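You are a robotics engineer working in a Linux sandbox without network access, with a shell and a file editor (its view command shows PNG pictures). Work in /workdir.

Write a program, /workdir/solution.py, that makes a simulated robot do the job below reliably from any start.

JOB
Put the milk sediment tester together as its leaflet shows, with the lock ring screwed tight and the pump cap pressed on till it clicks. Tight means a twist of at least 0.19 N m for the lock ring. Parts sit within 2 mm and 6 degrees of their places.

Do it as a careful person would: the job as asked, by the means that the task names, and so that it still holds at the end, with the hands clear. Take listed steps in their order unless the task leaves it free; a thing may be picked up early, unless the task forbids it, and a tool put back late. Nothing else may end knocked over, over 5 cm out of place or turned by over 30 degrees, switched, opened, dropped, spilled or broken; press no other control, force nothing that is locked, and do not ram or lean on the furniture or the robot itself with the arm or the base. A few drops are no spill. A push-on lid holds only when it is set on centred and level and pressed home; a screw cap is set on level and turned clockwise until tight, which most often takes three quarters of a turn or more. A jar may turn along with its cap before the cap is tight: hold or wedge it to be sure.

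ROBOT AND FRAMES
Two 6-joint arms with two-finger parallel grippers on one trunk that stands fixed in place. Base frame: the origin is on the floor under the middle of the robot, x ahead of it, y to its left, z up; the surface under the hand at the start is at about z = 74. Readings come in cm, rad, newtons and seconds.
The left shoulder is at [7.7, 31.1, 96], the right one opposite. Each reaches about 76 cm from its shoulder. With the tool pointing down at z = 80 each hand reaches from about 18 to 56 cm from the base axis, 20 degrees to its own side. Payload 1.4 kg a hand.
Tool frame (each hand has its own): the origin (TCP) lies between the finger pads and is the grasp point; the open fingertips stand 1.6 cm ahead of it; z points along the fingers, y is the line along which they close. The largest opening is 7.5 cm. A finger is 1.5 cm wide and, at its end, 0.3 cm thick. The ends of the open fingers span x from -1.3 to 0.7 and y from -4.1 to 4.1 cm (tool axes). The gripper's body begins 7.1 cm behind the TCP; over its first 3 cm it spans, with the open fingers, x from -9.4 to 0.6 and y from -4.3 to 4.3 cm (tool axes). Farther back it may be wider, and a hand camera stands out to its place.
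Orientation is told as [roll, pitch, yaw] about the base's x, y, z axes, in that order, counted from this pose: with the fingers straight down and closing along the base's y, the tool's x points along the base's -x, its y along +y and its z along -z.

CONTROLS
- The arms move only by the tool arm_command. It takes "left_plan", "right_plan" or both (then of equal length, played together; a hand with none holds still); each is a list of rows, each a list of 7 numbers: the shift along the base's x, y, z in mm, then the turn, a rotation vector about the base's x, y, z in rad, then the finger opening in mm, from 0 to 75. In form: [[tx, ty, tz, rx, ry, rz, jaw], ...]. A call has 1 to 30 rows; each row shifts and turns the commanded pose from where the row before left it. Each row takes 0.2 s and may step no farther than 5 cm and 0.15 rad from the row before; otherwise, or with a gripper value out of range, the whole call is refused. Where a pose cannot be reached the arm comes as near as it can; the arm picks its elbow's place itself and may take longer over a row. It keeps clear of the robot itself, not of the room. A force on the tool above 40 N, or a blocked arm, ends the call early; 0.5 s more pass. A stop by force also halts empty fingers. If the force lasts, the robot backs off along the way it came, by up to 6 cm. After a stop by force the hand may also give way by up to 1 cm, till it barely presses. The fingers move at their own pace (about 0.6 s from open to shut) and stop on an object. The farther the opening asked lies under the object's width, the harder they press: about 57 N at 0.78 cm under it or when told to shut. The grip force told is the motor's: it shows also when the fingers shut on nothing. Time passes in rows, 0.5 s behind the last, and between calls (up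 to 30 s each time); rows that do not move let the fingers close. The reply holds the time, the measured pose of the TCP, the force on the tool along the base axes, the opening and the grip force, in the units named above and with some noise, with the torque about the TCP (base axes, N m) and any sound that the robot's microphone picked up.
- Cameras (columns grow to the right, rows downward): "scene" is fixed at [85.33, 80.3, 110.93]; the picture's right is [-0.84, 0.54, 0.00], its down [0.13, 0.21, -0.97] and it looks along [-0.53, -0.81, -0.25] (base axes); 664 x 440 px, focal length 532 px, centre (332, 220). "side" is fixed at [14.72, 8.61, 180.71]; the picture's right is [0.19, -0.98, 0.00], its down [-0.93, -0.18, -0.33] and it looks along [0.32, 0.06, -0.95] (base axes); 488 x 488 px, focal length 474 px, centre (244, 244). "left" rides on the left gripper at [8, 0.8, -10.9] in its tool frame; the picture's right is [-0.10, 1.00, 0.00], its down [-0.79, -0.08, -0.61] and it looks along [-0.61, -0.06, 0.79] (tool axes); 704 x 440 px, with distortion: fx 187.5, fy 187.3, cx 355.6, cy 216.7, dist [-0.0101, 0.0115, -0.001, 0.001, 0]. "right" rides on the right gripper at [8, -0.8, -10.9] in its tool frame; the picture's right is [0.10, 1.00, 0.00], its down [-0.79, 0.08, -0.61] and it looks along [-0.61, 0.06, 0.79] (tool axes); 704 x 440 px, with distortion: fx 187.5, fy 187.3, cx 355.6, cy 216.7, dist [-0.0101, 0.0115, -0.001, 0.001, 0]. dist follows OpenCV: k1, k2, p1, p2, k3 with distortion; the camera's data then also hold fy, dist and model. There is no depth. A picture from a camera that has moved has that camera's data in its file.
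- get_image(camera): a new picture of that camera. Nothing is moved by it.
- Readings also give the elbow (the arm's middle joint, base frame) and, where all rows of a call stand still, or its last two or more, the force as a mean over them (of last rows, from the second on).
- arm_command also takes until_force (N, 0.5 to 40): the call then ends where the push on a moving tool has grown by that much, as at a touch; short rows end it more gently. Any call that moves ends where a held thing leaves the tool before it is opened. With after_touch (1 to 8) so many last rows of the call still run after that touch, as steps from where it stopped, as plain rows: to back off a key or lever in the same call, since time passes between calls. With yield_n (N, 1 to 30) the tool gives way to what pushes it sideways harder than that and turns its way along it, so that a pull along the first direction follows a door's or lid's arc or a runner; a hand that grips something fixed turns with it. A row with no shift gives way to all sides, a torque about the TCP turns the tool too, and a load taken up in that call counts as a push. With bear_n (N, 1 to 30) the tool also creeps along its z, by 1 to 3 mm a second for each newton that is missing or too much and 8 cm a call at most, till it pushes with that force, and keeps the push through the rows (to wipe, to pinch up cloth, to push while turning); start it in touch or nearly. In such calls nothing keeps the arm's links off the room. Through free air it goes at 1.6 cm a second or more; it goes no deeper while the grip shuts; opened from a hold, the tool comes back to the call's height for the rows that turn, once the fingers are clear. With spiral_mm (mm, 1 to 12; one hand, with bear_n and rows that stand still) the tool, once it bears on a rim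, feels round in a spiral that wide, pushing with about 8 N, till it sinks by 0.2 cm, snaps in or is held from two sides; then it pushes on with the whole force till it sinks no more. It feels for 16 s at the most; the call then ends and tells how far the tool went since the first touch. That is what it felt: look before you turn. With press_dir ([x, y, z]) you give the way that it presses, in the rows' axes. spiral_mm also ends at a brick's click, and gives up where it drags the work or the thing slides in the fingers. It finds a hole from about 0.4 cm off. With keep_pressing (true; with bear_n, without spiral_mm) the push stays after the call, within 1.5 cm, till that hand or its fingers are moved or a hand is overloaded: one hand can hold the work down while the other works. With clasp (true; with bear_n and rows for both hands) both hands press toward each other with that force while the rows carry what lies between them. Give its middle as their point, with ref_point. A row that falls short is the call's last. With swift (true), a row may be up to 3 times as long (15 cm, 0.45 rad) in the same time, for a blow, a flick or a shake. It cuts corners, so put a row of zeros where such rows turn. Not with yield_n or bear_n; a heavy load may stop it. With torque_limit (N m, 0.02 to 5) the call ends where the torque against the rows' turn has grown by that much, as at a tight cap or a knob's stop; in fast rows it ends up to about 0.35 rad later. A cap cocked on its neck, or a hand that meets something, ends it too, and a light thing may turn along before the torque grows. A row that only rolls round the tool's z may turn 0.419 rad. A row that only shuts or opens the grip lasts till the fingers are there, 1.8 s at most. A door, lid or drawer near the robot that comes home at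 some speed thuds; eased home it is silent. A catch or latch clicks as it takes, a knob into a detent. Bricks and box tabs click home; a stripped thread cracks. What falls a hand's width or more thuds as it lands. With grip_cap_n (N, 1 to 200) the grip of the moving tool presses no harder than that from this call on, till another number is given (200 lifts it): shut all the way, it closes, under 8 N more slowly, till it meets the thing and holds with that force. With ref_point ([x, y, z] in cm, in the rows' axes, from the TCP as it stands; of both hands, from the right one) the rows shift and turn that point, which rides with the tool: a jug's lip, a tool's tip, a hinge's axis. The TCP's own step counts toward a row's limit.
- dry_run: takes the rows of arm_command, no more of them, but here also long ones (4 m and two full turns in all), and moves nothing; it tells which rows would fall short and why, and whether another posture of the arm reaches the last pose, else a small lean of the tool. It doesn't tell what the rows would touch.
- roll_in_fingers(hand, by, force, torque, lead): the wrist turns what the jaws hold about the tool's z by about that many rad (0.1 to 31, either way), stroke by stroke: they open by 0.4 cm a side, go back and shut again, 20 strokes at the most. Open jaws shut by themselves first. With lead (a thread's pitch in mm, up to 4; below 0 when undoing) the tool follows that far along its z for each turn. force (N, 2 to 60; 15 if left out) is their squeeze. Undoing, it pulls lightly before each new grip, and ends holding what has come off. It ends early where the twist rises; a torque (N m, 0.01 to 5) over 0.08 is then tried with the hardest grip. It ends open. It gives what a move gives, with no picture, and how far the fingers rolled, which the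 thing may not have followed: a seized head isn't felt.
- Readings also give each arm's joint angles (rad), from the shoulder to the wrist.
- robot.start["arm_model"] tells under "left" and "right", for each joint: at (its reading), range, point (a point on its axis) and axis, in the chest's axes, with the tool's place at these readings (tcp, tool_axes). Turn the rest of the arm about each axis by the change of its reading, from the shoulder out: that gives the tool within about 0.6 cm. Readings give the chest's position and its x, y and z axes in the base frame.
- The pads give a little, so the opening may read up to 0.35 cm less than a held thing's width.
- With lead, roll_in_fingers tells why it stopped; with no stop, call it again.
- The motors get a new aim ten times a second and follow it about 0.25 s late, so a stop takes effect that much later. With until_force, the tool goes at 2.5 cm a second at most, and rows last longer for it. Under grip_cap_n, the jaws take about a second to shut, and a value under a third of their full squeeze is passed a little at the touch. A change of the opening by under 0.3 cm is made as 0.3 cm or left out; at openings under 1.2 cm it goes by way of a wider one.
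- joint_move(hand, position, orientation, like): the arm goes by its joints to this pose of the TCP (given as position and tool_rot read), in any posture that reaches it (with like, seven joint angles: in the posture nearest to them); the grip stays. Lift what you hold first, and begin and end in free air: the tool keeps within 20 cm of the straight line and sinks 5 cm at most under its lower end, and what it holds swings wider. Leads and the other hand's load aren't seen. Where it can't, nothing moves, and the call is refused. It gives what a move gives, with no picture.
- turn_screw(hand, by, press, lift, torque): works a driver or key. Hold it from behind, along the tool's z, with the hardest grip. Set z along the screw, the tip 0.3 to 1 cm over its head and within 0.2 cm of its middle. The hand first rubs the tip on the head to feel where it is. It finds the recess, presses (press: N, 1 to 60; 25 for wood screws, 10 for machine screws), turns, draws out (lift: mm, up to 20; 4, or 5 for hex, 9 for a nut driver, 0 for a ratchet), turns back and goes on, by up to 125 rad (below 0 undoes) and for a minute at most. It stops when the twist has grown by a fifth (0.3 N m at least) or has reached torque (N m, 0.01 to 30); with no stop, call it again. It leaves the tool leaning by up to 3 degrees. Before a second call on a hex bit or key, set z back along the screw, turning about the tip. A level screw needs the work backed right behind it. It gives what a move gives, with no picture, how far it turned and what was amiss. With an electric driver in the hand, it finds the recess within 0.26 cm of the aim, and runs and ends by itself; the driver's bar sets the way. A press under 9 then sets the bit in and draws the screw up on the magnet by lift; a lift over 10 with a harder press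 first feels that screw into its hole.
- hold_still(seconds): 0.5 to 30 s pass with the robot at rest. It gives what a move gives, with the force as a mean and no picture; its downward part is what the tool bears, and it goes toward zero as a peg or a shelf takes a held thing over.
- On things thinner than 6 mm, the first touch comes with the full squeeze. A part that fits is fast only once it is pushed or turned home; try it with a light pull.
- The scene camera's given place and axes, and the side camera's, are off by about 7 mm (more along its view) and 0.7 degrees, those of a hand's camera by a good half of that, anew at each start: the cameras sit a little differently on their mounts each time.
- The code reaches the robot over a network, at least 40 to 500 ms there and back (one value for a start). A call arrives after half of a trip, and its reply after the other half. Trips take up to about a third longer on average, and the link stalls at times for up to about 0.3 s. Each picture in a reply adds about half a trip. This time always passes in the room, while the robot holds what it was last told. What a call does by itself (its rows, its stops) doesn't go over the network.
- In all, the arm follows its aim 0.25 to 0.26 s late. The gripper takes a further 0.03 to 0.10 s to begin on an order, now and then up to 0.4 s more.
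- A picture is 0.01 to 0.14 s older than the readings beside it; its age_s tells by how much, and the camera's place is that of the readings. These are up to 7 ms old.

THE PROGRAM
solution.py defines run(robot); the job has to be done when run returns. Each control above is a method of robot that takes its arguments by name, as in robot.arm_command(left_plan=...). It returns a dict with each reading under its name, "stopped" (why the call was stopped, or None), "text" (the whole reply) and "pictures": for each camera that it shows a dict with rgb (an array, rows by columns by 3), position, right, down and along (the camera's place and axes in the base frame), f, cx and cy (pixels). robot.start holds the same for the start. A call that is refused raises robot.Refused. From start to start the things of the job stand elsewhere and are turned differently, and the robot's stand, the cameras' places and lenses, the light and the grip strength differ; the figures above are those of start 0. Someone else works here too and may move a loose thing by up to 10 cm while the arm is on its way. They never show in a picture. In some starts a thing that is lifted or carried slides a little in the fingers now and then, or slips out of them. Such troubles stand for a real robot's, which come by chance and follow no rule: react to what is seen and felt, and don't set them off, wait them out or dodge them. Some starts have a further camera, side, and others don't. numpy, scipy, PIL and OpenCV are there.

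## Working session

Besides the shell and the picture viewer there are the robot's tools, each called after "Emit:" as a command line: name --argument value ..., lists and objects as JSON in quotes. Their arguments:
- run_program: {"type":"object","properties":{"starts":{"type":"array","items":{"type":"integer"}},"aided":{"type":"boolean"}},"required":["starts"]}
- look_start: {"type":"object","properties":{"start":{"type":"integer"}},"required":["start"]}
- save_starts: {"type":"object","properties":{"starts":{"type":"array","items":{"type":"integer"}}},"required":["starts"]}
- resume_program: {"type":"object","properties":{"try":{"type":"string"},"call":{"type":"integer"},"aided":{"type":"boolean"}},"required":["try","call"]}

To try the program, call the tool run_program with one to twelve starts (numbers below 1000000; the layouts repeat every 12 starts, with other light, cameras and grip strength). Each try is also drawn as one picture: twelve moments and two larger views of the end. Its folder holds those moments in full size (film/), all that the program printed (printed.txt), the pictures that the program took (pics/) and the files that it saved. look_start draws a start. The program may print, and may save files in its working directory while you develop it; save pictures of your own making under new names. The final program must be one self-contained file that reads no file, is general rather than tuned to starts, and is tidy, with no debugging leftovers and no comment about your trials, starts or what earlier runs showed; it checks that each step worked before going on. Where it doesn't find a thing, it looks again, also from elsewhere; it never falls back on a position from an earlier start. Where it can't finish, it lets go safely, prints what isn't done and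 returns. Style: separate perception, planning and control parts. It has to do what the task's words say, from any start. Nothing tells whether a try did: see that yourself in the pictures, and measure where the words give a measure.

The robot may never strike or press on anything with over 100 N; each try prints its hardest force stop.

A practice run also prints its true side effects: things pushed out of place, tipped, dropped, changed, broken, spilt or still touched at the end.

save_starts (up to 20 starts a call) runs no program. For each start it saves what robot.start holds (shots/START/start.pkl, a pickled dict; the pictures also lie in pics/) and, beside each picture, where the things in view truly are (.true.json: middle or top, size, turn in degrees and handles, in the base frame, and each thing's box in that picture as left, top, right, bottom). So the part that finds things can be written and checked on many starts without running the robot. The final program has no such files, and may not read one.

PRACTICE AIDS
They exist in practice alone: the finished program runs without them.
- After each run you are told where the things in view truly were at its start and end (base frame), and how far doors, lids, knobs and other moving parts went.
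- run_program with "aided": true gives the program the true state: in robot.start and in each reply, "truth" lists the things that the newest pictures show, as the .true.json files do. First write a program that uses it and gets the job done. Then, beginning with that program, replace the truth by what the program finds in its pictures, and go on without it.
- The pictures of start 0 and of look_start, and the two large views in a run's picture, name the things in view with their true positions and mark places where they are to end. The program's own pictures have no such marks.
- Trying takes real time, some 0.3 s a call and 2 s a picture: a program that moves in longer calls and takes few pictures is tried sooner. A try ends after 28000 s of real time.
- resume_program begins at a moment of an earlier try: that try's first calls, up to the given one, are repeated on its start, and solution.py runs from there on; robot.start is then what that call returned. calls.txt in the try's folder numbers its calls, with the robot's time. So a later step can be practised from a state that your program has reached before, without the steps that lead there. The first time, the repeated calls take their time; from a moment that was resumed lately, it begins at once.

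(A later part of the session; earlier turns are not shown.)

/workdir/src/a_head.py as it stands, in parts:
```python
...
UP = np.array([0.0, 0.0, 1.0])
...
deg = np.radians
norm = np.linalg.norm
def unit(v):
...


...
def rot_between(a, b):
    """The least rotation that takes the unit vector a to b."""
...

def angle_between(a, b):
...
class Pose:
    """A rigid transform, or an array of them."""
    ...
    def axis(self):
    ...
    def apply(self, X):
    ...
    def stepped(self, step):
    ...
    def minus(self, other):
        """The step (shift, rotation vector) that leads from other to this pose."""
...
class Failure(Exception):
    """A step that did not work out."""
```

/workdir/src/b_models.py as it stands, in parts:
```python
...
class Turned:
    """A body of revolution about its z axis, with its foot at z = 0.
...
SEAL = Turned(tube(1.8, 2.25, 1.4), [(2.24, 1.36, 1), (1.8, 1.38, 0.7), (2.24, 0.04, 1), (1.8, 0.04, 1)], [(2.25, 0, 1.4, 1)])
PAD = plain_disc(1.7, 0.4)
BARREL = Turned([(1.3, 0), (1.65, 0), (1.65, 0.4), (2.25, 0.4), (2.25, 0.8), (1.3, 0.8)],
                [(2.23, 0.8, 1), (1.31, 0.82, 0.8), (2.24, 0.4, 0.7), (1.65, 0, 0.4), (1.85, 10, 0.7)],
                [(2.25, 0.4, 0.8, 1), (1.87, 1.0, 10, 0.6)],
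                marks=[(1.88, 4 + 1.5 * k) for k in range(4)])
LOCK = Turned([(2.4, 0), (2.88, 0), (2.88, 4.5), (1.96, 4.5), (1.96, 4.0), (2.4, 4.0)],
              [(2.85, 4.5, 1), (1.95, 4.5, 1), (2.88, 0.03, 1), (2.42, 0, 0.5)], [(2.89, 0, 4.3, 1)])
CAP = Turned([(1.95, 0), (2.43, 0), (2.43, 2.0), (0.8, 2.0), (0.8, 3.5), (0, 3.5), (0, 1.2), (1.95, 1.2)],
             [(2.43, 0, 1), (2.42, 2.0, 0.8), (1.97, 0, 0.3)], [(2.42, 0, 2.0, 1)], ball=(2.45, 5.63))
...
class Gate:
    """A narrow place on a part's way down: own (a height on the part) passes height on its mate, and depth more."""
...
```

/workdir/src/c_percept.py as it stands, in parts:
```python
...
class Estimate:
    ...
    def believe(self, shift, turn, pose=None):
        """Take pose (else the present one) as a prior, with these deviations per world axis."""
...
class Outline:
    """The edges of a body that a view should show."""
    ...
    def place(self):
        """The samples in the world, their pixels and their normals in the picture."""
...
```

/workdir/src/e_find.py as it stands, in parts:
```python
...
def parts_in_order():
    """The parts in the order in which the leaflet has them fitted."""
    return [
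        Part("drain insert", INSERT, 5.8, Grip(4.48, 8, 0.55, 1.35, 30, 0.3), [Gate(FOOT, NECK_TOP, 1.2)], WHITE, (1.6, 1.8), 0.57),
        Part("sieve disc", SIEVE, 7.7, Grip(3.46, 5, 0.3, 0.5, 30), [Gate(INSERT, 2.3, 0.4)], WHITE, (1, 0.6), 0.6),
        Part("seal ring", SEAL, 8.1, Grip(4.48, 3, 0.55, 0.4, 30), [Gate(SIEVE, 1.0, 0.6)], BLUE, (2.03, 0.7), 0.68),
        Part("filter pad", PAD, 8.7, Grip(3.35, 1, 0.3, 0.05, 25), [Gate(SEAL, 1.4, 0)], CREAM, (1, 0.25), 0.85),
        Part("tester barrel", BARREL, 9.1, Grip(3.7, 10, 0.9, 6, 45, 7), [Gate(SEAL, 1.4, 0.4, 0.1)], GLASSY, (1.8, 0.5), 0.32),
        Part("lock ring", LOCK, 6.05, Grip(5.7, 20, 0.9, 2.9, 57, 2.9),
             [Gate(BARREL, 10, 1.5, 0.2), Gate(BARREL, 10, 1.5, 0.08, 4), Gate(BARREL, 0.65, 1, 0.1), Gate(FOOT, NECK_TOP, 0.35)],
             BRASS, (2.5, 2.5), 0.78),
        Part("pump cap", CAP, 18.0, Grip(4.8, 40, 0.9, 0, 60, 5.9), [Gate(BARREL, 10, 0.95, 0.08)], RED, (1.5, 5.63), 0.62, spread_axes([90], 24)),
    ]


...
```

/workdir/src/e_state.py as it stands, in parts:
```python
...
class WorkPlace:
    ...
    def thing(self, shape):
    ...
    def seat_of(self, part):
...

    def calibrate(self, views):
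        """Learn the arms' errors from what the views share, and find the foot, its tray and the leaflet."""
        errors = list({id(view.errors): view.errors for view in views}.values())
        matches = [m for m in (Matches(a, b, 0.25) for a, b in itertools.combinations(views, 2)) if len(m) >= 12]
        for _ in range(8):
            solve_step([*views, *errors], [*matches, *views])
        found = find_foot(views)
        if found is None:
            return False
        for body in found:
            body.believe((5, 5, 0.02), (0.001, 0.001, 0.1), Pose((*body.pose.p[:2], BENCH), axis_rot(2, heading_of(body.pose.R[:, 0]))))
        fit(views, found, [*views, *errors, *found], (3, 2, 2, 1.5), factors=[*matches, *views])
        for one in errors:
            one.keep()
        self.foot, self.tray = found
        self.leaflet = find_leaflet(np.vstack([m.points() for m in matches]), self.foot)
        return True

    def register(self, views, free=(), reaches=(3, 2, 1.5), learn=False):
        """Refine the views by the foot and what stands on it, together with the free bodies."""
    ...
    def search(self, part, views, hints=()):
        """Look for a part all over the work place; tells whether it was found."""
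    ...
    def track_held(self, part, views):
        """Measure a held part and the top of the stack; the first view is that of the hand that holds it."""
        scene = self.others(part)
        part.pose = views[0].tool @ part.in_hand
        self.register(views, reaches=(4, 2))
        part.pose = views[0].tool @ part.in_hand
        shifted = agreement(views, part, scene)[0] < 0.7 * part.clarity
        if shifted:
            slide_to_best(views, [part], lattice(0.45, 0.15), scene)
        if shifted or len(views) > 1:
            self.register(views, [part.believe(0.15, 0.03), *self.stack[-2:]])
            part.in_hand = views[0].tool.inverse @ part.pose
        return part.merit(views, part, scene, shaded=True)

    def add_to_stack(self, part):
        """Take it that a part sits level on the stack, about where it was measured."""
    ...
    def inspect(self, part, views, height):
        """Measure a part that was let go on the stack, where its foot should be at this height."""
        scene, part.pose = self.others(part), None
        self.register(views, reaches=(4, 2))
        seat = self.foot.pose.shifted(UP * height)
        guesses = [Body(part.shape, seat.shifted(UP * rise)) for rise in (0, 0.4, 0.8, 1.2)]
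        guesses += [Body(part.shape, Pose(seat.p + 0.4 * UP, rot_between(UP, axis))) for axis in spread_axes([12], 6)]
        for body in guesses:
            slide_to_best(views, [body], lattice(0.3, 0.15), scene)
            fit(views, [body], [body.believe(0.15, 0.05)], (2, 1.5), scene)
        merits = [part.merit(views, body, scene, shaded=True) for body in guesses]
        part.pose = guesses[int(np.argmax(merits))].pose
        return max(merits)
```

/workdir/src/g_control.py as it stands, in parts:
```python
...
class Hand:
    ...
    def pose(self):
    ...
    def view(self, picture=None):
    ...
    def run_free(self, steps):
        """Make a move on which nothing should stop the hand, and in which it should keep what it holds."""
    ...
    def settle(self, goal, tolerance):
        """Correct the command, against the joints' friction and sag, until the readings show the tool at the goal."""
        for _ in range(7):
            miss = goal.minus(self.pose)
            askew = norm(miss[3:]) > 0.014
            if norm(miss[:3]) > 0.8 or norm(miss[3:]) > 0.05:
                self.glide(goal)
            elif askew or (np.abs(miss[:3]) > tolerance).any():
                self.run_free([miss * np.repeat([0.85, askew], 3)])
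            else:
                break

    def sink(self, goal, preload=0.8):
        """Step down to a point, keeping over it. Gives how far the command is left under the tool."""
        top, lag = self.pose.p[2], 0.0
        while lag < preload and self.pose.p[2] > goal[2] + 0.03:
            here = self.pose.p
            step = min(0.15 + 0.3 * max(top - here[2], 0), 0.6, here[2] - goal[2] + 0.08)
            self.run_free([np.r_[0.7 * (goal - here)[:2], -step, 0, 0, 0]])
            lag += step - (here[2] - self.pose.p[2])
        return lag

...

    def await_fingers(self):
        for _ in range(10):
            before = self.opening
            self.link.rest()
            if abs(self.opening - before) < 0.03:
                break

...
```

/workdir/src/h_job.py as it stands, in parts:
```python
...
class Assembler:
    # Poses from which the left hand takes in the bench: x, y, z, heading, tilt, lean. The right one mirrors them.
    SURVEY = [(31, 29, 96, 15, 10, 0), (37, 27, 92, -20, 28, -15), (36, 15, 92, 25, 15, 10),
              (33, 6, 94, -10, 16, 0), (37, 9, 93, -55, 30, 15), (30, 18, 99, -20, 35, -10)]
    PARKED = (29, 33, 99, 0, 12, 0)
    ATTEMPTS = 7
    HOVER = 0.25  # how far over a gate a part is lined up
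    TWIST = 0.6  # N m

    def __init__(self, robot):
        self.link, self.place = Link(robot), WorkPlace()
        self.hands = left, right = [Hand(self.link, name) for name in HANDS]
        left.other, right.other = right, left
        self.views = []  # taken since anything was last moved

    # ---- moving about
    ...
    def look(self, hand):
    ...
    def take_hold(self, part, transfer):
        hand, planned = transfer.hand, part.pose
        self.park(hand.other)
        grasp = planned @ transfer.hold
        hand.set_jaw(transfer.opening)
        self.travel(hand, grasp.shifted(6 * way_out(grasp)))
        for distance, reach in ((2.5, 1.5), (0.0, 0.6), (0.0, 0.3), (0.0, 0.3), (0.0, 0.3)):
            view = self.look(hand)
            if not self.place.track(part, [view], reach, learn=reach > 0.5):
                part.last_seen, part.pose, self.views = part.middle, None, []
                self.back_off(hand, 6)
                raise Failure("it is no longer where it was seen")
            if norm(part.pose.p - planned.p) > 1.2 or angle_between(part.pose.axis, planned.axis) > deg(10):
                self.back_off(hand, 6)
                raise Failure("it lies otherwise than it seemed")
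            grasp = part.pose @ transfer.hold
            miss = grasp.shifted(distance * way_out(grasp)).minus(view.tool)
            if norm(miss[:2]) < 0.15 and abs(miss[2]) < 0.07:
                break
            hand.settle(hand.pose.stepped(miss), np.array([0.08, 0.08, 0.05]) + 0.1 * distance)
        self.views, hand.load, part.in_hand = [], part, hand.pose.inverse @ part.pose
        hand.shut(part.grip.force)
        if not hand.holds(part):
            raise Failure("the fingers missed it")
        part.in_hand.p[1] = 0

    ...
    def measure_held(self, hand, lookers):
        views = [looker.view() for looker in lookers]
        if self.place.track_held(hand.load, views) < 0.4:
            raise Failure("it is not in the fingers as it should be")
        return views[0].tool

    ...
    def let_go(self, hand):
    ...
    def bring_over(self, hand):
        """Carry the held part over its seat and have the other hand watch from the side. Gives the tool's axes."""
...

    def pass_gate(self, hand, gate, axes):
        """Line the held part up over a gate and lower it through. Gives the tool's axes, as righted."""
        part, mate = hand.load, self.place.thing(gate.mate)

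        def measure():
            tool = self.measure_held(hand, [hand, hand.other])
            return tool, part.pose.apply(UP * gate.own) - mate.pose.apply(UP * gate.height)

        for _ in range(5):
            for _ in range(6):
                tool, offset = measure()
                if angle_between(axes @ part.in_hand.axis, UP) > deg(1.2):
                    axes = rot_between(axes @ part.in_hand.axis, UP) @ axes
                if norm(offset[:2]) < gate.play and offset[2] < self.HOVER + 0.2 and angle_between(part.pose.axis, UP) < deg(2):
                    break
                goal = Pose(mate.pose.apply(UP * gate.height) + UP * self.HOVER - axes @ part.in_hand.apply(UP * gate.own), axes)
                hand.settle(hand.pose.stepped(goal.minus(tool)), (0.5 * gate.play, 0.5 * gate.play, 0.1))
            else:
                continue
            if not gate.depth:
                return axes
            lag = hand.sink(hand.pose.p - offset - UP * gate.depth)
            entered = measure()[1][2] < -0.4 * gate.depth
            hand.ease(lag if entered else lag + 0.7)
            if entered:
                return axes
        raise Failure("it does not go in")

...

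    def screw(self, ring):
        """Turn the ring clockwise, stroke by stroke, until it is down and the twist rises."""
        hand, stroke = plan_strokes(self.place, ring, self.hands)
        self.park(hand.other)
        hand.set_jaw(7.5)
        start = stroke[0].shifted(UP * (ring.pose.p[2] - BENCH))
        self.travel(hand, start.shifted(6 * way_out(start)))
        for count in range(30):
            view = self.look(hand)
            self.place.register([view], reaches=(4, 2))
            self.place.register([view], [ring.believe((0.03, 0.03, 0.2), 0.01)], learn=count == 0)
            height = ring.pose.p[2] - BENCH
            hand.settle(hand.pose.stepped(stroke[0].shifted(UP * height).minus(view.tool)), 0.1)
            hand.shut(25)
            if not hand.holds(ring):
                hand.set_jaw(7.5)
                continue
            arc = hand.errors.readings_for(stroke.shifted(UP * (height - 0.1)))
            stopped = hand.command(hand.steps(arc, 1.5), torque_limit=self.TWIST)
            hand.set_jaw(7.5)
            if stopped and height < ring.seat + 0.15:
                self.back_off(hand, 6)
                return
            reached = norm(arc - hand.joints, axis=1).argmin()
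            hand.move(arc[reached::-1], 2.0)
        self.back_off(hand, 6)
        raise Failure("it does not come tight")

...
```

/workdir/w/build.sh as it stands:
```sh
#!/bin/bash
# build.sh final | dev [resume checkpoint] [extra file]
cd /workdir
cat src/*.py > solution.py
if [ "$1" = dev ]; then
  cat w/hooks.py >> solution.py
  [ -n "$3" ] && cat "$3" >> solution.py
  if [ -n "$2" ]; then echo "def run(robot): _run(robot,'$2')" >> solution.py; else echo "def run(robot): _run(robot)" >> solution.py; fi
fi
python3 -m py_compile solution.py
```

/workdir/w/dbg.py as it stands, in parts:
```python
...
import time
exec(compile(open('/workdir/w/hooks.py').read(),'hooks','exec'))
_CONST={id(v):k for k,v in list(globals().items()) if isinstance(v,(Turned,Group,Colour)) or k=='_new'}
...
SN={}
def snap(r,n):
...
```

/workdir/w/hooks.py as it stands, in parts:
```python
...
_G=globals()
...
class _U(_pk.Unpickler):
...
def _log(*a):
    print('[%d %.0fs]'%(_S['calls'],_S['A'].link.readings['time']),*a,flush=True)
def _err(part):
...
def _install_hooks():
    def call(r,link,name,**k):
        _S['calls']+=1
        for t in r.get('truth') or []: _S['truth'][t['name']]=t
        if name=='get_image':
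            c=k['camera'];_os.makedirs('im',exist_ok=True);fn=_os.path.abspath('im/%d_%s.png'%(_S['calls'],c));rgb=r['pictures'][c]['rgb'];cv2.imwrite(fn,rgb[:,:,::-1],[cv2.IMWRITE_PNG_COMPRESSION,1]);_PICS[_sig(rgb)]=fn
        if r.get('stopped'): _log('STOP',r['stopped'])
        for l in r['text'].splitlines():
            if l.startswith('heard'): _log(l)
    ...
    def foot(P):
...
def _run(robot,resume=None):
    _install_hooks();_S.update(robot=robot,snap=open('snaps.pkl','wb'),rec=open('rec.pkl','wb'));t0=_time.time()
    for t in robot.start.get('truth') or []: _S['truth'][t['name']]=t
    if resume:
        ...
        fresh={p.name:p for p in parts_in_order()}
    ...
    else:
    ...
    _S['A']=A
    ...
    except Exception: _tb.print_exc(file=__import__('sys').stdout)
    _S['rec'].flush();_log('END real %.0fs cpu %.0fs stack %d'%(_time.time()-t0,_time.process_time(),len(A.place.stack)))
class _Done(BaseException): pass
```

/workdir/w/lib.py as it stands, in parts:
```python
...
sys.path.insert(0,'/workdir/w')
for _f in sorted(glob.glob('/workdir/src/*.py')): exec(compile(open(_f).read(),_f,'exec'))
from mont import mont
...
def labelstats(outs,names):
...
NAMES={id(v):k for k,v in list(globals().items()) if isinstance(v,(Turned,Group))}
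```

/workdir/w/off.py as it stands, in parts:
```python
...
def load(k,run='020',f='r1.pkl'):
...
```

View /workdir/w/a.png

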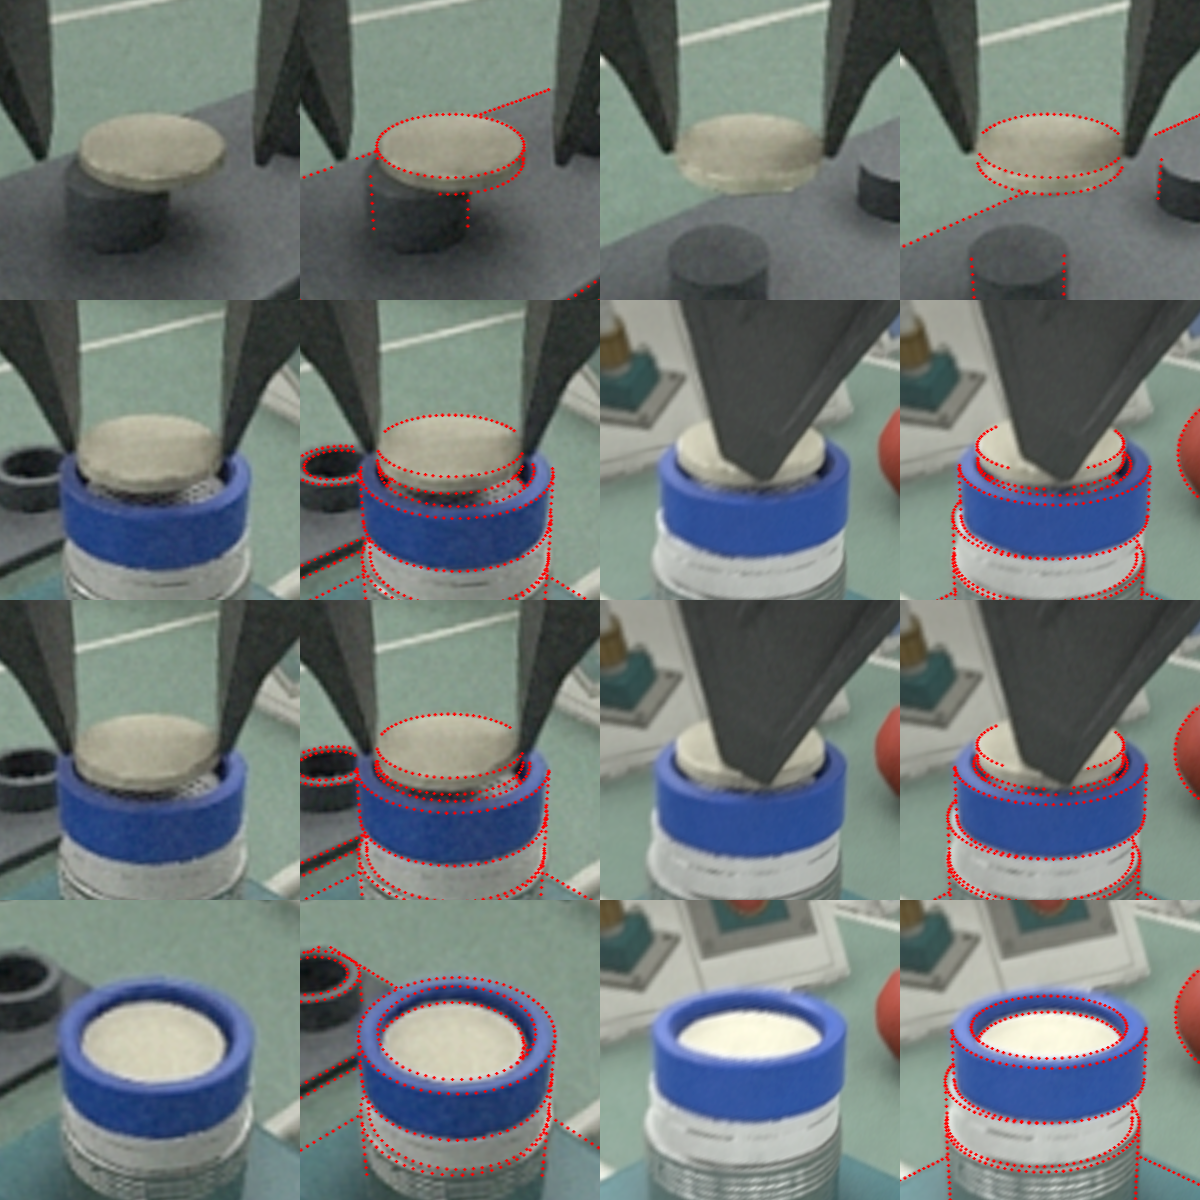

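```bash
cd /workdir; cat > w/ed.py <<'E'
def sub(f,old,new):
    p='/workdir/src/'+f+'.py' if '/' not in f else f;s=open(p).read();assert s.count(old)==1,(f,s.count(old),old[:60]);open(p,'w').write(s.replace(old,new))
def between(f,a,b,new):
    p='/workdir/src/'+f+'.py' if '/' not in f else f;s=open(p).read();assert s.count(a)==1,(a,s.count(a));i=s.index(a);j=s.index(b,i) if b else len(s);open(p,'w').write(s[:i]+new+s[j:])
E
cd w; python3 - <<'E'
from ed import *
between('g_control','    def sink(','    def await_fingers','''    def sink(self, point, rim, depth, play):
        """Lower a point of the tool to depth under the middle of a rim, in short steps that keep it in line.

        It gives up gently at whatever is in the way, and takes its weight off that again.
        """
        lag, waits = 0.0, 0
        for _ in range(40):
            offset = self.pose.apply(point) - rim
            if offset[2] < 0.04 - depth or lag > 0.75:
                break
            wait = 0 < offset[2] < 0.3 and norm(offset[:2]) > play and waits < 5
            step = 0 if wait else min(0.13 + 0.25 * abs(offset[2]), 0.6, offset[2] + depth + 0.06) + 0.3 * lag
            self.run_free([np.r_[-0.65 * offset[:2], -step, 0, 0, 0]])
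            sunk = (offset + rim - self.pose.apply(point))[2]
            lag, waits = 0 if sunk > 0.1 else lag + step - sunk, waits + wait
        if lag > 0.25:
            self.lift(lag)

    def lift(self, height):
        self.run_free([np.r_[UP * height, 0, 0, 0]])

''')
sub('g_control','for _ in range(7):\n            miss','for _ in range(12):\n            miss')
between('h_job','    def pass_gate(','    def screw(','''    def offset_from(self, hand, gate):
        """Measure, with both cameras, how the held part stands to a gate. Gives the tool's pose and the offset."""
        tool = self.measure_held(hand, [hand, hand.other])
        return tool, hand.load.pose.apply(UP * gate.own) - self.place.middle_of(gate)

    def line_up(self, hand, gate, axes):
        """Bring the held part upright and nearly in line over a gate. Gives the tool's axes for that, and the offset."""
        part = hand.load
        for _ in range(5):
            tool, offset = self.offset_from(hand, gate)
            if angle_between(axes @ part.in_hand.axis, UP) > deg(1):
                axes = rot_between(axes @ part.in_hand.axis, UP) @ axes
            if norm(offset[:2]) < 0.3 and offset[2] > 0.3 and angle_between(part.pose.axis, UP) < deg(1.8):
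                return axes, offset
            over = self.place.middle_of(gate) + UP * max(offset[2], 1.0)
            goal = Pose(over - axes @ part.in_hand.apply(UP * gate.own), axes)
            hand.settle(hand.pose.stepped(goal.minus(tool)), (0.15, 0.15, 0.3))
        raise Failure("it can't be lined up")

    def pass_gate(self, hand, gate, axes):
        """Lower the held part through a gate, and try again until it is through and well centred."""
        part = hand.load
        for attempt in range(8):
            axes, offset = self.line_up(hand, gate, axes)
            for depth in (-0.45, gate.depth):
                if offset[2] > 0.15 - depth:
                    point = part.in_hand.apply(UP * gate.own)
                    hand.sink(point, hand.pose.apply(point) - offset, depth, gate.play)
                    offset = self.offset_from(hand, gate)[1]
            through = offset[2] < (-0.5 * gate.depth if gate.depth > 0 else 0.3)
            if through and (part.shape in (LOCK, CAP) or norm(offset[:2]) < 0.08 + 0.01 * attempt):
                return axes
            hand.lift(0.8)
        raise Failure("it does not go in")

    def fit_in(self, hand):
        part, axes = hand.load, self.bring_over(hand)
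        for gate in part.gates:
            axes = self.pass_gate(hand, gate, axes)
        self.let_go(hand)
        if self.place.inspect(part, [self.look(hand), hand.other.view()], part.seat) < 0.5:
            part.last_seen, part.pose = self.place.seat_of(part).p + UP, None
            raise Failure("it is not on the tester")
        offset = part.pose.p - self.place.seat_of(part).p
        if norm(offset[:2]) > {PAD: 0.3, BARREL: 0.2, CAP: 0.3}.get(part.shape, 0.16):
            raise Failure("it is off centre")
        if offset[2] > {LOCK: 1.15, CAP: 0.4}.get(part.shape, 0.15) or angle_between(part.pose.axis, UP) > deg(4):
            raise Failure("it does not sit properly")
        self.place.add_to_stack(part)

''')
sub('h_job','    HOVER = 0.25  # how far over a gate a part is lined up\n','')
sub('h_job','''            if norm(miss[:2]) < 0.15 and abs(miss[2]) < 0.07:
                break
            hand.settle(hand.pose.stepped(miss), np.array([0.08, 0.08, 0.05]) + 0.1 * distance)''','''            tolerance = np.array([0.12, 0.12, min(0.12 * part.shape.height, 0.15)]) + 0.1 * distance
            if (np.abs(miss[:3]) < tolerance + 0.04).all():
                break
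            hand.settle(hand.pose.stepped(miss), tolerance)''')
sub('h_job','track_held(hand.load, views) < 0.4','track_held(hand.load, views) < 0.28')
sub('e_state','''    def calibrate(self, views):''','''    def middle_of(self, gate):
        """The point to aim at: the middle of the gate, moved within its play toward the tester's axis."""
        middle = self.thing(gate.mate).pose.apply(UP * gate.height)
        inward = (self.foot.pose.p - middle) * (1, 1, 0)
        return middle + unit(inward) * min(0.6 * norm(inward), 0.6 * gate.play)

    def calibrate(self, views):''')
sub('e_state','*self.stack[-2:]])','*self.stack[-4:]])')
sub('e_state','''        part.pose = guesses[int(np.argmax(merits))].pose
''','''        part.pose = guesses[int(np.argmax(merits))].pose
        self.register(views, [part.believe(0.15, 0.03), *(other for other in self.stack[-4:] if other is not part)], (2, 1.5))
''')
sub('e_find','[Gate(SEAL, 1.4, 0)]','[Gate(SEAL, 1.4, -0.08)]')
sub('e_find','Gate(BARREL, 0.65, 1, 0.1)','Gate(BARREL, 0.8, 1, 0.1)')
sub('/workdir/w/hooks.py',"""    print('[%d %.0fs]'%(_S['calls'],_S['A'].link.readings['time']),*a,flush=True)""","""    _print('[%d %.0fs]'%(_S['calls'],_S['A'].link.readings['time']),*a,file=_S.setdefault('log',None) or _S.__setitem__('log',open('log.txt','w')) or _S['log'],flush=True)
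import builtins as _bi
_print=_bi.print
def _both(*a): _log(*a);_print('[%d]'%_S['calls'],*a,flush=True)""")
sub('/workdir/w/hooks.py',"    _install_hooks();_S.update(","    _G['print']=_both;_install_hooks();_S.update(")
sub('/workdir/w/hooks.py',"_log('END real","_both('END real")
sub('/workdir/w/hooks.py',"if r.get('stopped'): _log('STOP',r['stopped'])","if r.get('stopped'): _log('STOP',r['stopped'][:90])")
E
grep -n "checkpoint" ../runs/026_start5/printed.txt; ls ../runs/026_start5 | head -30; ./build.sh dev /workdir/runs/026_start5/ck_tester.pkl; sed -n 378,381p ../runs/026_start5/calls.txt | cut -c1-200
```

```text
9:[46 75s] ==== checkpoint drain
23:[122 192s] ==== checkpoint sieve
39:[225 324s] ==== checkpoint seal
54:[306 429s] ==== checkpoint filter
66:[379 533s] ==== checkpoint tester
calls.txt
ck_drain.pkl
ck_filter.pkl
ck_seal.pkl
ck_sieve.pkl
ck_tester.pkl
film
film.png
im
pics
printed.txt
rec.pkl
snaps.pkl
solution.py
378 533.2 s get_image
379 533.5 s get_image
380 539.2 s arm_command
381 540.5 s arm_command
```

Emit:
resume_program --try "026_start5" --call 379 --aided true

```text
start 5: the program ran to its end; ended at 1211 s after 434 calls; force stops 0; side effects: none; picture: runs/028_start5/film.png
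truly, at the start (base frame, cm): drain insert middle [61.4, -13.3, 75.1], turned 22.0 degrees; sieve disc middle [50.4, 4.3, 76.7], turned -92.0 degrees; seal ring middle [53.7, 13.7, 74.7], turned 133.0 degrees; filter pad middle [42.8, 4.2, 76.4], turned -89.0 degrees; tester barrel middle [54.9, -35.5, 79.0], turned -140.0 degrees; lock ring middle [39.8, -15.3, 76.2], turned 7.0 degrees; pump cap middle [44.7, -28.2, 76.4], turned 99.0 degrees; test sample middle [39.0, 41.0, 78.0], turned -90.0 degrees; test sample middle [39.0, 33.5, 78.0], turned -90.0 degrees; test sample middle [39.0, 48.5, 78.0], turned -90.0 degrees; test sample middle [46.5, 41.0, 78.0], turned -90.0 degrees; test sample middle [46.5, 33.5, 78.0], turned -90.0 degrees; test sample middle [46.5, 48.5, 78.0], turned -90.0 degrees; test sample middle [54.0, 33.5, 78.0], turned -90.0 degrees; test sample middle [54.0, 48.5, 78.0], turned -90.0 degrees; clamp knob middle [46.0, -52.5, 75.1], turned -90.0 degrees
truly, at the end (base frame, cm): drain insert middle [52.0, -10.0, 80.9], turned 60.0 degrees; sieve disc middle [52.0, -10.0, 82.2], turned -96.0 degrees; seal ring middle [52.1, -10.0, 82.8], turned 105.0 degrees; filter pad middle [52.0, -10.0, 82.9], turned -100.0 degrees; tester barrel middle [52.1, -10.0, 88.1], turned -104.0 degrees; lock ring middle [52.0, -10.0, 82.3], turned 14.0 degrees; pump cap middle [52.1, -10.0, 96.1], turned -140.0 degrees; test sample middle [39.0, 33.5, 78.0], turned -90.0 degrees; test sample middle [39.0, 41.0, 78.0], turned -90.0 degrees; test sample middle [46.5, 33.5, 78.0], turned -90.0 degrees; test sample middle [39.0, 48.5, 78.0], turned -90.0 degrees; test sample middle [46.5, 41.0, 78.0], turned -90.0 degrees; test sample middle [46.5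, 48.5, 78.0], turned -90.0 degrees; test sample middle [54.0, 33.5, 78.0], turned -90.0 degrees; clamp knob middle [46.0, -52.5, 75.1], turned -90.0 degrees; test sample middle [54.0, 48.5, 78.0], turned -90.0 degrees
[486] lock ring: it lies otherwise than it seemed
[813] END real 398s cpu 32s stack 7
```

```bash
cd /workdir; cut -c1-150 runs/028_start5/log.txt | sed 's/in hand.*//'
```

```text
[379 533s] ==== checkpoint tester
[379 533s] PLAN tester barrel right hd -1 tilt 45 stage None
[386 547s] #1 track tester barrel True 1.20  est-true [-1.2 -0.2  1.6] tilt 0/0
[389 552s] #2 track tester barrel True 1.20  est-true [-2.2 -0.4  2.2] tilt 0/0
[394 558s] #3 track tester barrel True 1.17  est-true [-2.9 -0.7  2.3] tilt 0/0
[397 561s] #4 track tester barrel True 1.15  est-true [-3.1 -0.8  2.3] tilt 0/0
[402 566s] #5 track tester barrel True 0.99  est-true [-4.7 -0.6  3. ] tilt 0/0
[408 576s] shut right 3.68
[410 578s] #6 held tester 0.71 off [  19.3 -254.2  -64.7] tilt 1.9/2  est-true [-3.5  0.5  3.8] tilt 2/2 
[418 589s] #7 held tester 1.05 off [ 5.7  1.8 33.5] tilt 1.2/1 true off [ 4.   2.  34.5] 
[423 595s] #8 held tester 1.03 off [ 2.4  0.8 32.3] tilt 0.6/0 true off [ 1.   1.  32.5] 
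[432 605s] #9 held tester 0.97 off [1.7 1.2 7.4] tilt 1.1/1 true off [0.  1.  7.5] 
[444 619s] #10 held tester 0.97 off [ 3.7 -0.2  0.5] tilt 0.6/0 true off [3.  0.  0.5] 
[447 621s] #11 held tester 1.00 off [ 0.6 -1.4  2.3] tilt 0.5/1 true off [ 0.  -1.   2.5] 
[451 625s] #12 held tester 0.99 off [ 2.  -1.5 15.9] tilt 0.5/1 true off [ 2.   0.  16.5] 
[457 631s] #13 held tester 1.03 off [ 0.7 -0.5  7.4] tilt 0.4/1 true off [0.  0.  7.5] 
[469 645s] #14 held tester 1.04 off [ 1.1 -0.4  1. ] tilt 1.2/1 true off [0.  1.  1.5] 
[475 652s] #15 held tester 1.06 off [ 0.6 -1.2  0.5] tilt 0.1/0 true off [ 0.  -1.   0.5] 
[475 652s] ==== checkpoint lock
[475 652s] PLAN lock ring left hd -50 tilt 59 stage None
[482 667s] #16 track lock ring True 0.76  est-true [ 3.  -7.6  0.8] tilt 0/0
[485 671s] #17 track lock ring True 0.62  est-true [  7.8 -10.8  -0.5] tilt 0/0
[486 674s] lock ring: it lies otherwise than it seemed
[486 674s] PLAN lock ring left hd -60 tilt 56 stage None
[489 677s] #18 track lock ring True 0.78  est-true [ 5.3 -9.7  1.4] tilt 0/0
[492 681s] #19 track lock ring True 0.76  est-true [ 0.9 -6.1  1.3] tilt 0/0
[498 689s] #20 track lock ring True 0.71  est-true [  5.3 -11.4   0.7] tilt 0/0
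[502 693s] #21 track lock ring True 0.69  est-true [ 6.2 -9.9  0.8] tilt 0/0
[504 698s] shut left 5.66
[506 700s] #22 held lock r 0.77 off [-117.   -60.2  -46.2] tilt 1.4/1  est-true [  9.4 -12.8   0.3] tilt 1/1 
[516 716s] #23 held lock r 0.59 off [ -6.3   0.8 163. ] tilt 0.2/2 true off [-15.    7.  166.5] 
[519 719s] #24 held lock r 0.67 off [ -6.6   5.3 166.2] tilt 1.9/2 true off [-10.    6.  167.5] 
[522 721s] #25 held lock r 0.71 off [ -0.1   0.8 167.3] tilt 0.6/0 true off [ -4.    2.  168.5] 
[530 730s] #26 held lock r 0.87 off [ -1.3   2.1 132.6] tilt 1.0/0 true off [ -4.    2.  133.5] 
[541 742s] #27 held lock r 0.84 off [ -0.6   0.4 114.7] tilt 0.4/0 true off [ -2.    0.  115.5] 
[543 742s] #28 held lock r 0.84 off [ -0.7   0.3 114.7] tilt 0.2/0 true off [ -2.    0.  115.5] 
[549 750s] #29 held lock r 0.88 off [-0.1 -0.2 94.9] tilt 0.1/0 true off [-2.   0.  95.5] 
[560 762s] #30 held lock r 0.94 off [-0.3  0.2 75.1] tilt 0.7/0 true off [-2.   0.  76.5] 
[562 762s] #31 held lock r 0.95 off [-0.3  0.2 75.1] tilt 0.6/0 true off [-2.   0.  76.5] 
[571 773s] #32 held lock r 0.89 off [ 0.1 -0.1 42.3] tilt 0.8/0 true off [-1.   0.  43.5] 
[580 783s] #33 held lock r 0.87 off [-0.7  0.7 28.6] tilt 0.4/0 true off [-2.   0.  29.5] 
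[582 783s] #34 held lock r 0.88 off [-0.8  0.8 28.5] tilt 0.4/0 true off [-2.   1.  29.5] 
[588 791s] #35 held lock r 0.91 off [-0.2  0.1 13.4] tilt 0.3/0 true off [-1.   0.  14.5] 
[601 806s] #36 held lock r 0.91 off [0.5 0.2 6. ] tilt 0.3/0 true off [0.  0.  6.5] 
[607 813s] #37 held lock r 0.89 off [0.6 0.  5.8] tilt 0.1/0 true off [0.  0.  6.5] 
[607 813s] ==== checkpoint lockF
[624 846s] shut left 5.75 ring 6.44
[633 864s] shut left 5.77 ring 6.48
[642 884s] shut left 5.61 ring 6.44
[651 903s] shut left 5.73 ring 6.39
[660 923s] shut left 5.77 ring 6.33
[670 944s] shut left 5.7 ring 6.29
[679 963s] shut left 5.66 ring 6.24
[688 983s] shut left 5.75 ring 6.18
[697 1003s] shut left 5.77 ring 6.13
[706 1022s] shut left 5.68 ring 6.07
[715 1042s] shut left 5.73 ring 6.03
[725 1064s] shut left 5.75 ring 5.96
[726 1066s] STOP stopped in row 6 (left hand): the torque grew by the amount asked; the commanded pose is n
[729 1071s] ==== checkpoint pump
[729 1071s] PLAN pump cap right hd -83 tilt 27 stage None
[736 1087s] #38 track pump cap True 0.97  est-true [-3.1  0.7  0.3] tilt 89/89
[740 1092s] #39 track pump cap True 1.17  est-true [-3.7  1.1 -0.4] tilt 89/89
[744 1098s] #40 track pump cap True 1.00  est-true [-3.7  0.8 -0.8] tilt 89/89
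[746 1102s] shut right 4.71
[748 1104s] #41 held pump c 1.01 off [ -86.9 -141.5 -136.8] tilt 90.2/90  est-true [-3.5 -0.4 -4.5] tilt 90/90 
[759 1127s] #42 held pump c 0.80 off [-0.2  0.2 41.8] tilt 0.7/1 true off [-7.  -2.  42.1] 
[767 1137s] #43 held pump c 0.82 off [-1.6 -2.2 13.3] tilt 2.5/1 true off [-4.  -3.  15.1] 
[781 1153s] #44 held pump c 0.80 off [ 0.3 -0.9  0.5] tilt 2.2/2 true off [-2.  -1.   2.1] 
[787 1160s] #45 held pump c 0.90 off [ 1.9 -1.7  0.2] tilt 1.8/0 true off [ 0.  -1.   1.1] 
[787 1160s] ==== checkpoint pumpF
[787 1160s] PLAN pump cap left hd -40 tilt 59 stage None
[795 1176s] #46 track pump cap True 1.02  est-true [ 3.5 -2.5 -1.2] tilt 0/0
[798 1180s] #47 track pump cap True 1.09  est-true [ 3.4 -2.5 -0.8] tilt 0/0
[802 1185s] #48 track pump cap True 1.16  est-true [ 3.2 -2.7 -0.4] tilt 0/0
[804 1189s] shut left 4.67
[808 1199s] STOP stopped in row 7 (left hand): the arm was blocked; the commanded pose is now the measured 
[809 1200s] heard: snap
[813 1210s] END real 398s cpu 32s stack 7
```

View /workdir/runs/028_start5/film.png

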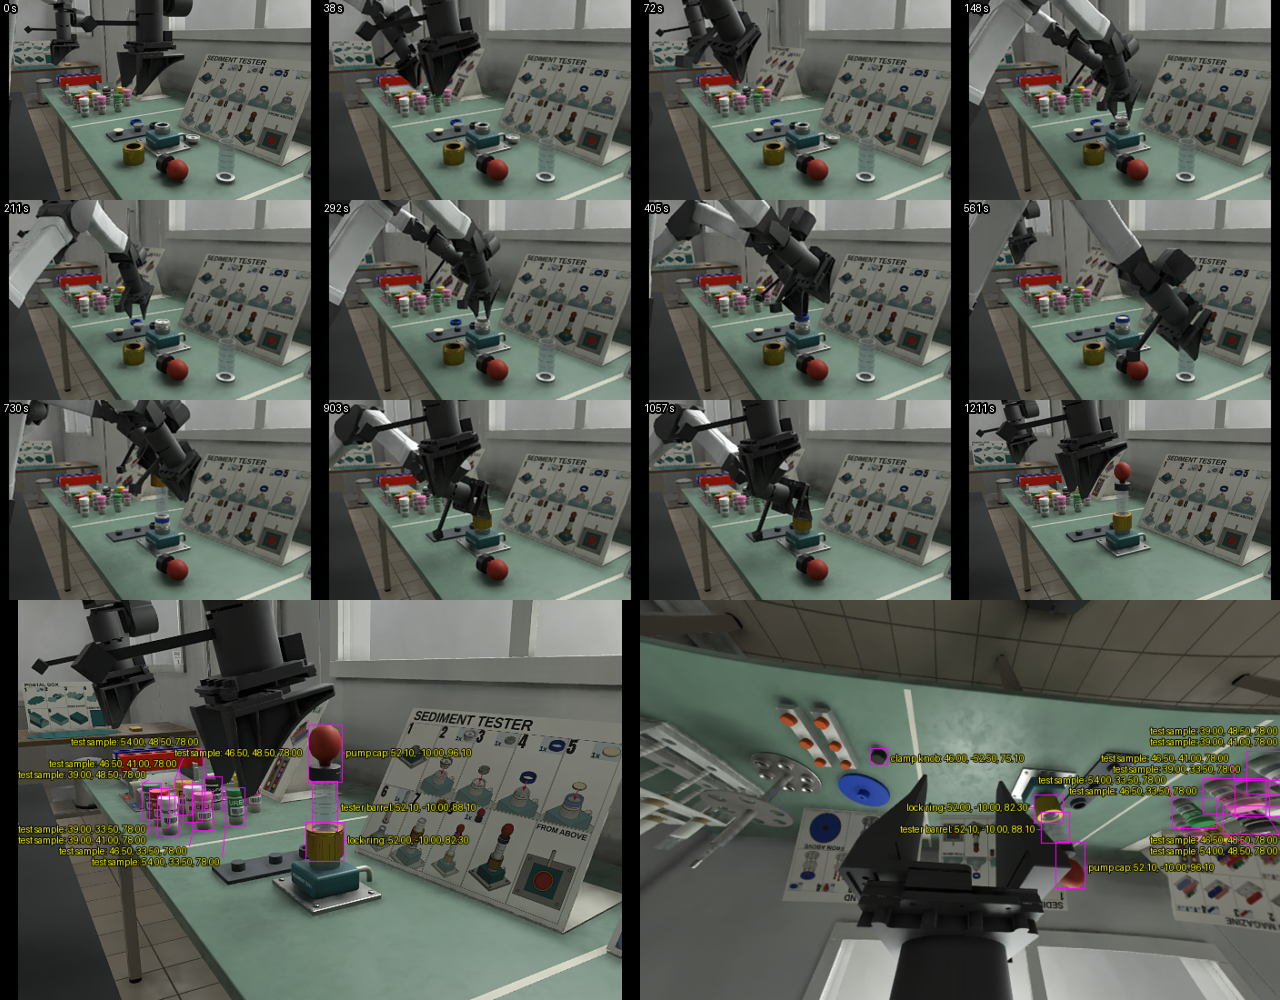

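```bash
cd /workdir/w; export OMP_NUM_THREADS=1 OPENBLAS_NUM_THREADS=1; python3 t25.py 028_start5 17 21 23 33 40 46
```

```text
17 track True edges 0.49 n=189 colour 0.66 [  7.79 -10.78  -0.45] 0
21 track True edges 0.54 n=110 colour 0.66 [ 6.24 -9.9   0.75] 0
23 track_held 0.5940002363791004 edges 0.46 n=208 colour 0.73 [ 8.12 -6.33 -3.45] 2
33 track_held 0.8697457780892326 edges 0.68 n=202 colour 0.72 [ 0.91  0.53 -0.92] 0
40 track True edges 0.62 n=156 colour 0.49 [-3.66  0.77 -0.83] 89
46 track True edges 0.63 n=136 colour 0.62 [ 3.51 -2.5  -1.18] 0
```

View /workdir/w/a.png

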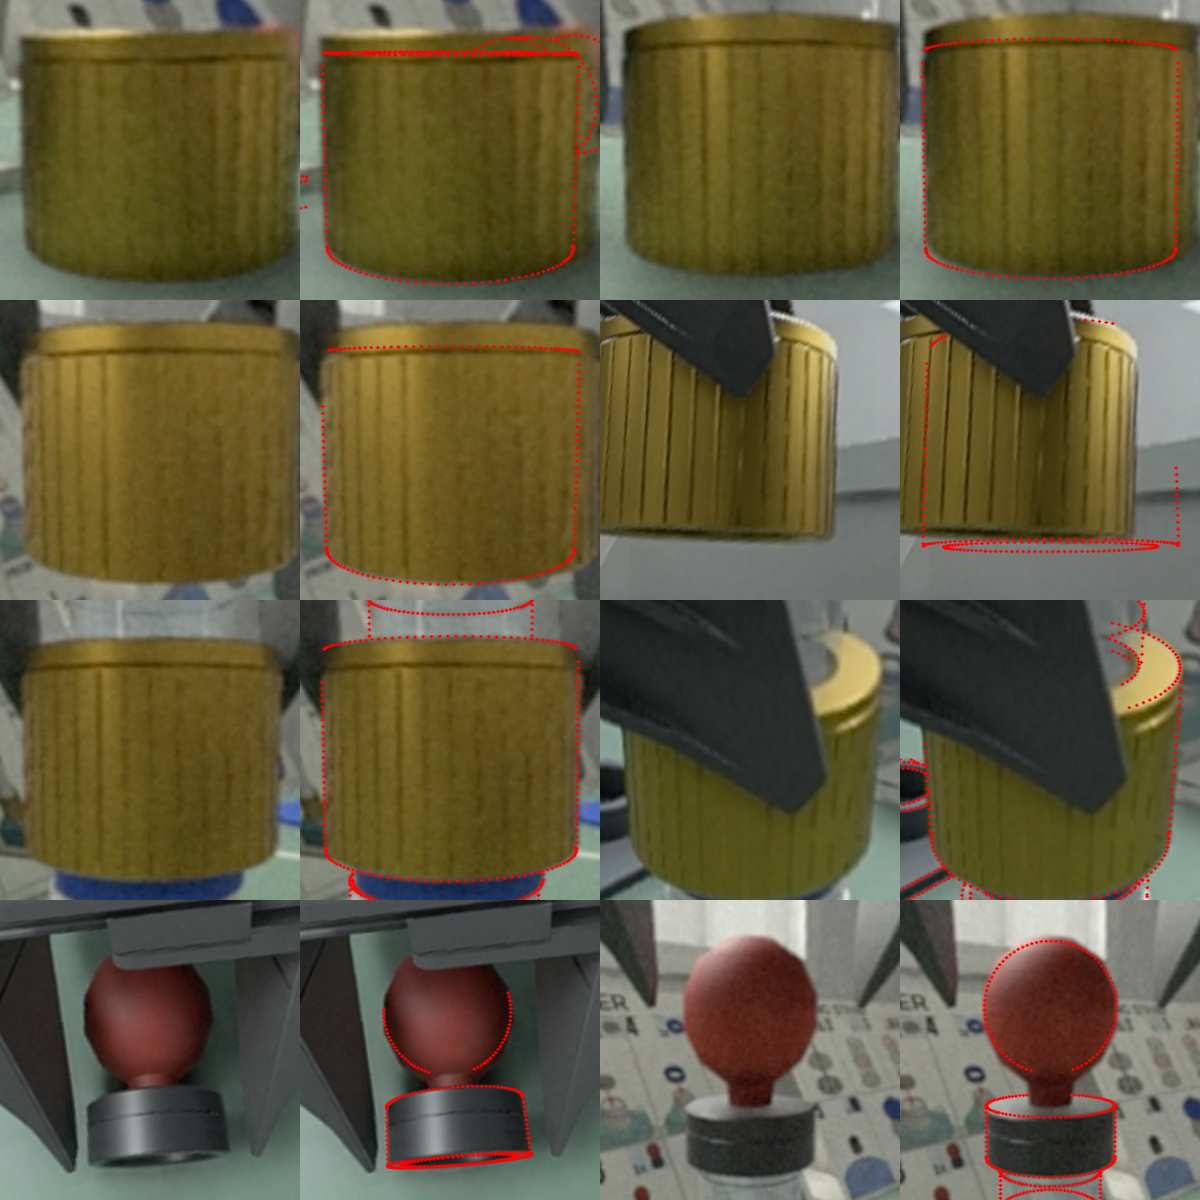

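```bash
cd /workdir/w; export OMP_NUM_THREADS=1 OPENBLAS_NUM_THREADS=1; python3 - <<'E'
from ed import *
between('b_models','LOCK = Turned','\n\n@dataclasses','''LOCK = Turned([(2.4, 0), (2.88, 0), (2.88, 4.5), (1.96, 4.5), (1.96, 4.0), (2.4, 4.0)],
              [(2.85, 4.5, 1), (1.95, 4.5, 1), (2.88, 0.03, 1), (2.42, 0, 0.5)], [(2.89, 0, 4.3, 1)], marks=[(2.87, 4.1)])
CAP = Turned([(1.95, 0), (2.4, 0), (2.4, 2.0), (0.8, 2.0), (0.8, 3.5), (0, 3.5), (0, 1.2), (1.95, 1.2)],
             [(2.4, 0, 1), (2.4, 2.0, 0.8), (1.97, 0, 0.3)], [(2.4, 0, 2.0, 1)], ball=(2.42, 5.63))
''')
E
cat > t28.py <<'E'
from dbg import *
# label statistics with the part fitted in stereo from its true place
run=sys.argv[1];outs=[];errs=[]
for n in map(int,sys.argv[2:]):
    P,a,k,T=snap(run,n);name=SN[run][n][1];part,views=a[:2];t=T[part.name]
    getattr(P,name)(*a,**k)
    P.register(views,[part.believe(.2,.03)],(3,2,1.5))
    errs.append((part.middle-t['centre'])*10)
    for v in views:
        o=Outline(v,part,P.things)
        if len(o.points)>3: o.search(2.5);outs.append(o)
print(t);print(np.array(errs).T, np.mean(errs,0))
labelstats(outs,NAMES)
E
python3 t28.py 028_start5 26 27 29 30 32 33 35 36 37;python3 t28.py 028_start5 42 43 44 45;python3 t28.py 028_start5 7 8 9 10 12 13 14 15
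```

```text
{'name': 'lock ring', 'centre': [52.0, -10.0, 82.9], 'size': [5.8, 5.8, 4.5], 'yaw': 15.0, 'tilt': 0, 'foot_top_z': [80.7, 85.2]}
[[ 1.29  0.8   1.36  1.31  0.87  0.88  0.23 -0.11  0.13]
 [-0.79  0.09 -0.38 -0.14 -0.38  0.54 -0.18  0.45 -0.04]
 [-1.11 -0.68 -0.6  -1.36 -1.2  -0.89 -1.03 -0.69 -0.63]] [ 0.75 -0.09 -0.91]
('LOCK', 0) 794 dr,dz mm [ 0.08 -0.02] mad px 0.25 trust 0.89
('LOCK', 1) 216 dr,dz mm [-0.01 -0.04] mad px 0.10 trust 0.90
('LOCK', 2) 933 dr,dz mm [-0.01  0.01] mad px 0.22 trust 0.89
('LOCK', 20) 656 dr,dz mm [-0.25 -0.1 ] mad px 1.26 trust 0.80
('LOCK', 40) 894 dr,dz mm [0.14 0.  ] mad px 0.34 trust 0.87
{'name': 'pump cap', 'centre': [52.0, -10.1, 96.1], 'size': [4.9, 4.9, 8.1], 'yaw': -140.0, 'tilt': 0, 'foot_top_z': [92.1, 100.2]}
[[ 5.8   0.33  0.77  1.28]
 [ 2.32  1.72  1.13 -0.63]
 [-0.4  -1.68 -1.85 -0.49]] [ 2.04  1.14 -1.11]
('CAP', 0) 488 dr,dz mm [0.03 0.01] mad px 0.29 trust 0.88
('CAP', 1) 384 dr,dz mm [-0.05 -0.02] mad px 0.46 trust 0.82
('CAP', 2) 248 dr,dz mm [ 0.05 -0.05] mad px 0.69 trust 0.93
('CAP', 40) 124 dr,dz mm [ 0. -0.] mad px 0.39 trust 0.81
('CAP', 60) 436 dr,dz mm [0.06 0.02] mad px 0.92 trust 0.65
{'name': 'tester barrel', 'centre': [52.0, -10.1, 88.1], 'size': [4.5, 4.5, 10.0], 'yaw': -103.0, 'tilt': 0, 'foot_top_z': [83.1, 93.1]}
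[[ 0.43  0.5   0.44 -0.32 -0.3   0.33  0.97  0.02]
 [-0.9  -0.71 -0.46 -0.59 -1.25 -0.35 -0.64 -0.4 ]
 [-0.99 -0.23 -0.13  0.08 -0.57 -0.12 -0.51 -0.01]] [ 0.26 -0.66 -0.31]
('BARREL', 0) 1331 dr,dz mm [-0.04  0.1 ] mad px 0.18 trust 0.89
('BARREL', 1) 778 dr,dz mm [0.08 0.13] mad px 0.11 trust 0.92
('BARREL', 2) 634 dr,dz mm [ 0.04 -0.13] mad px 0.24 trust 0.88
('BARREL', 3) 119 dr,dz mm [0.22 0.09] mad px 0.24 trust 0.89
('BARREL', 4) 761 dr,dz mm [0.03 0.09] mad px 0.53 trust 0.61
('BARREL', 20) 1125 dr,dz mm [-0.04 -0.1 ] mad px 0.17 trust 0.71
('BARREL', 21) 1125 dr,dz mm [-0.09 -0.06] mad px 0.18 trust 0.70
('BARREL', 22) 814 dr,dz mm [-0.16 -0.04] mad px 0.20 trust 0.70
('BARREL', 23) 734 dr,dz mm [-0.32 -0.03] mad px 0.27 trust 0.77
('BARREL', 40) 64 dr,dz mm [-0.07  0.  ] mad px 0.64 trust 0.97
('BARREL', 41) 1278 dr,dz mm [ 0.15 -0.  ] mad px 0.51 trust 0.65
```

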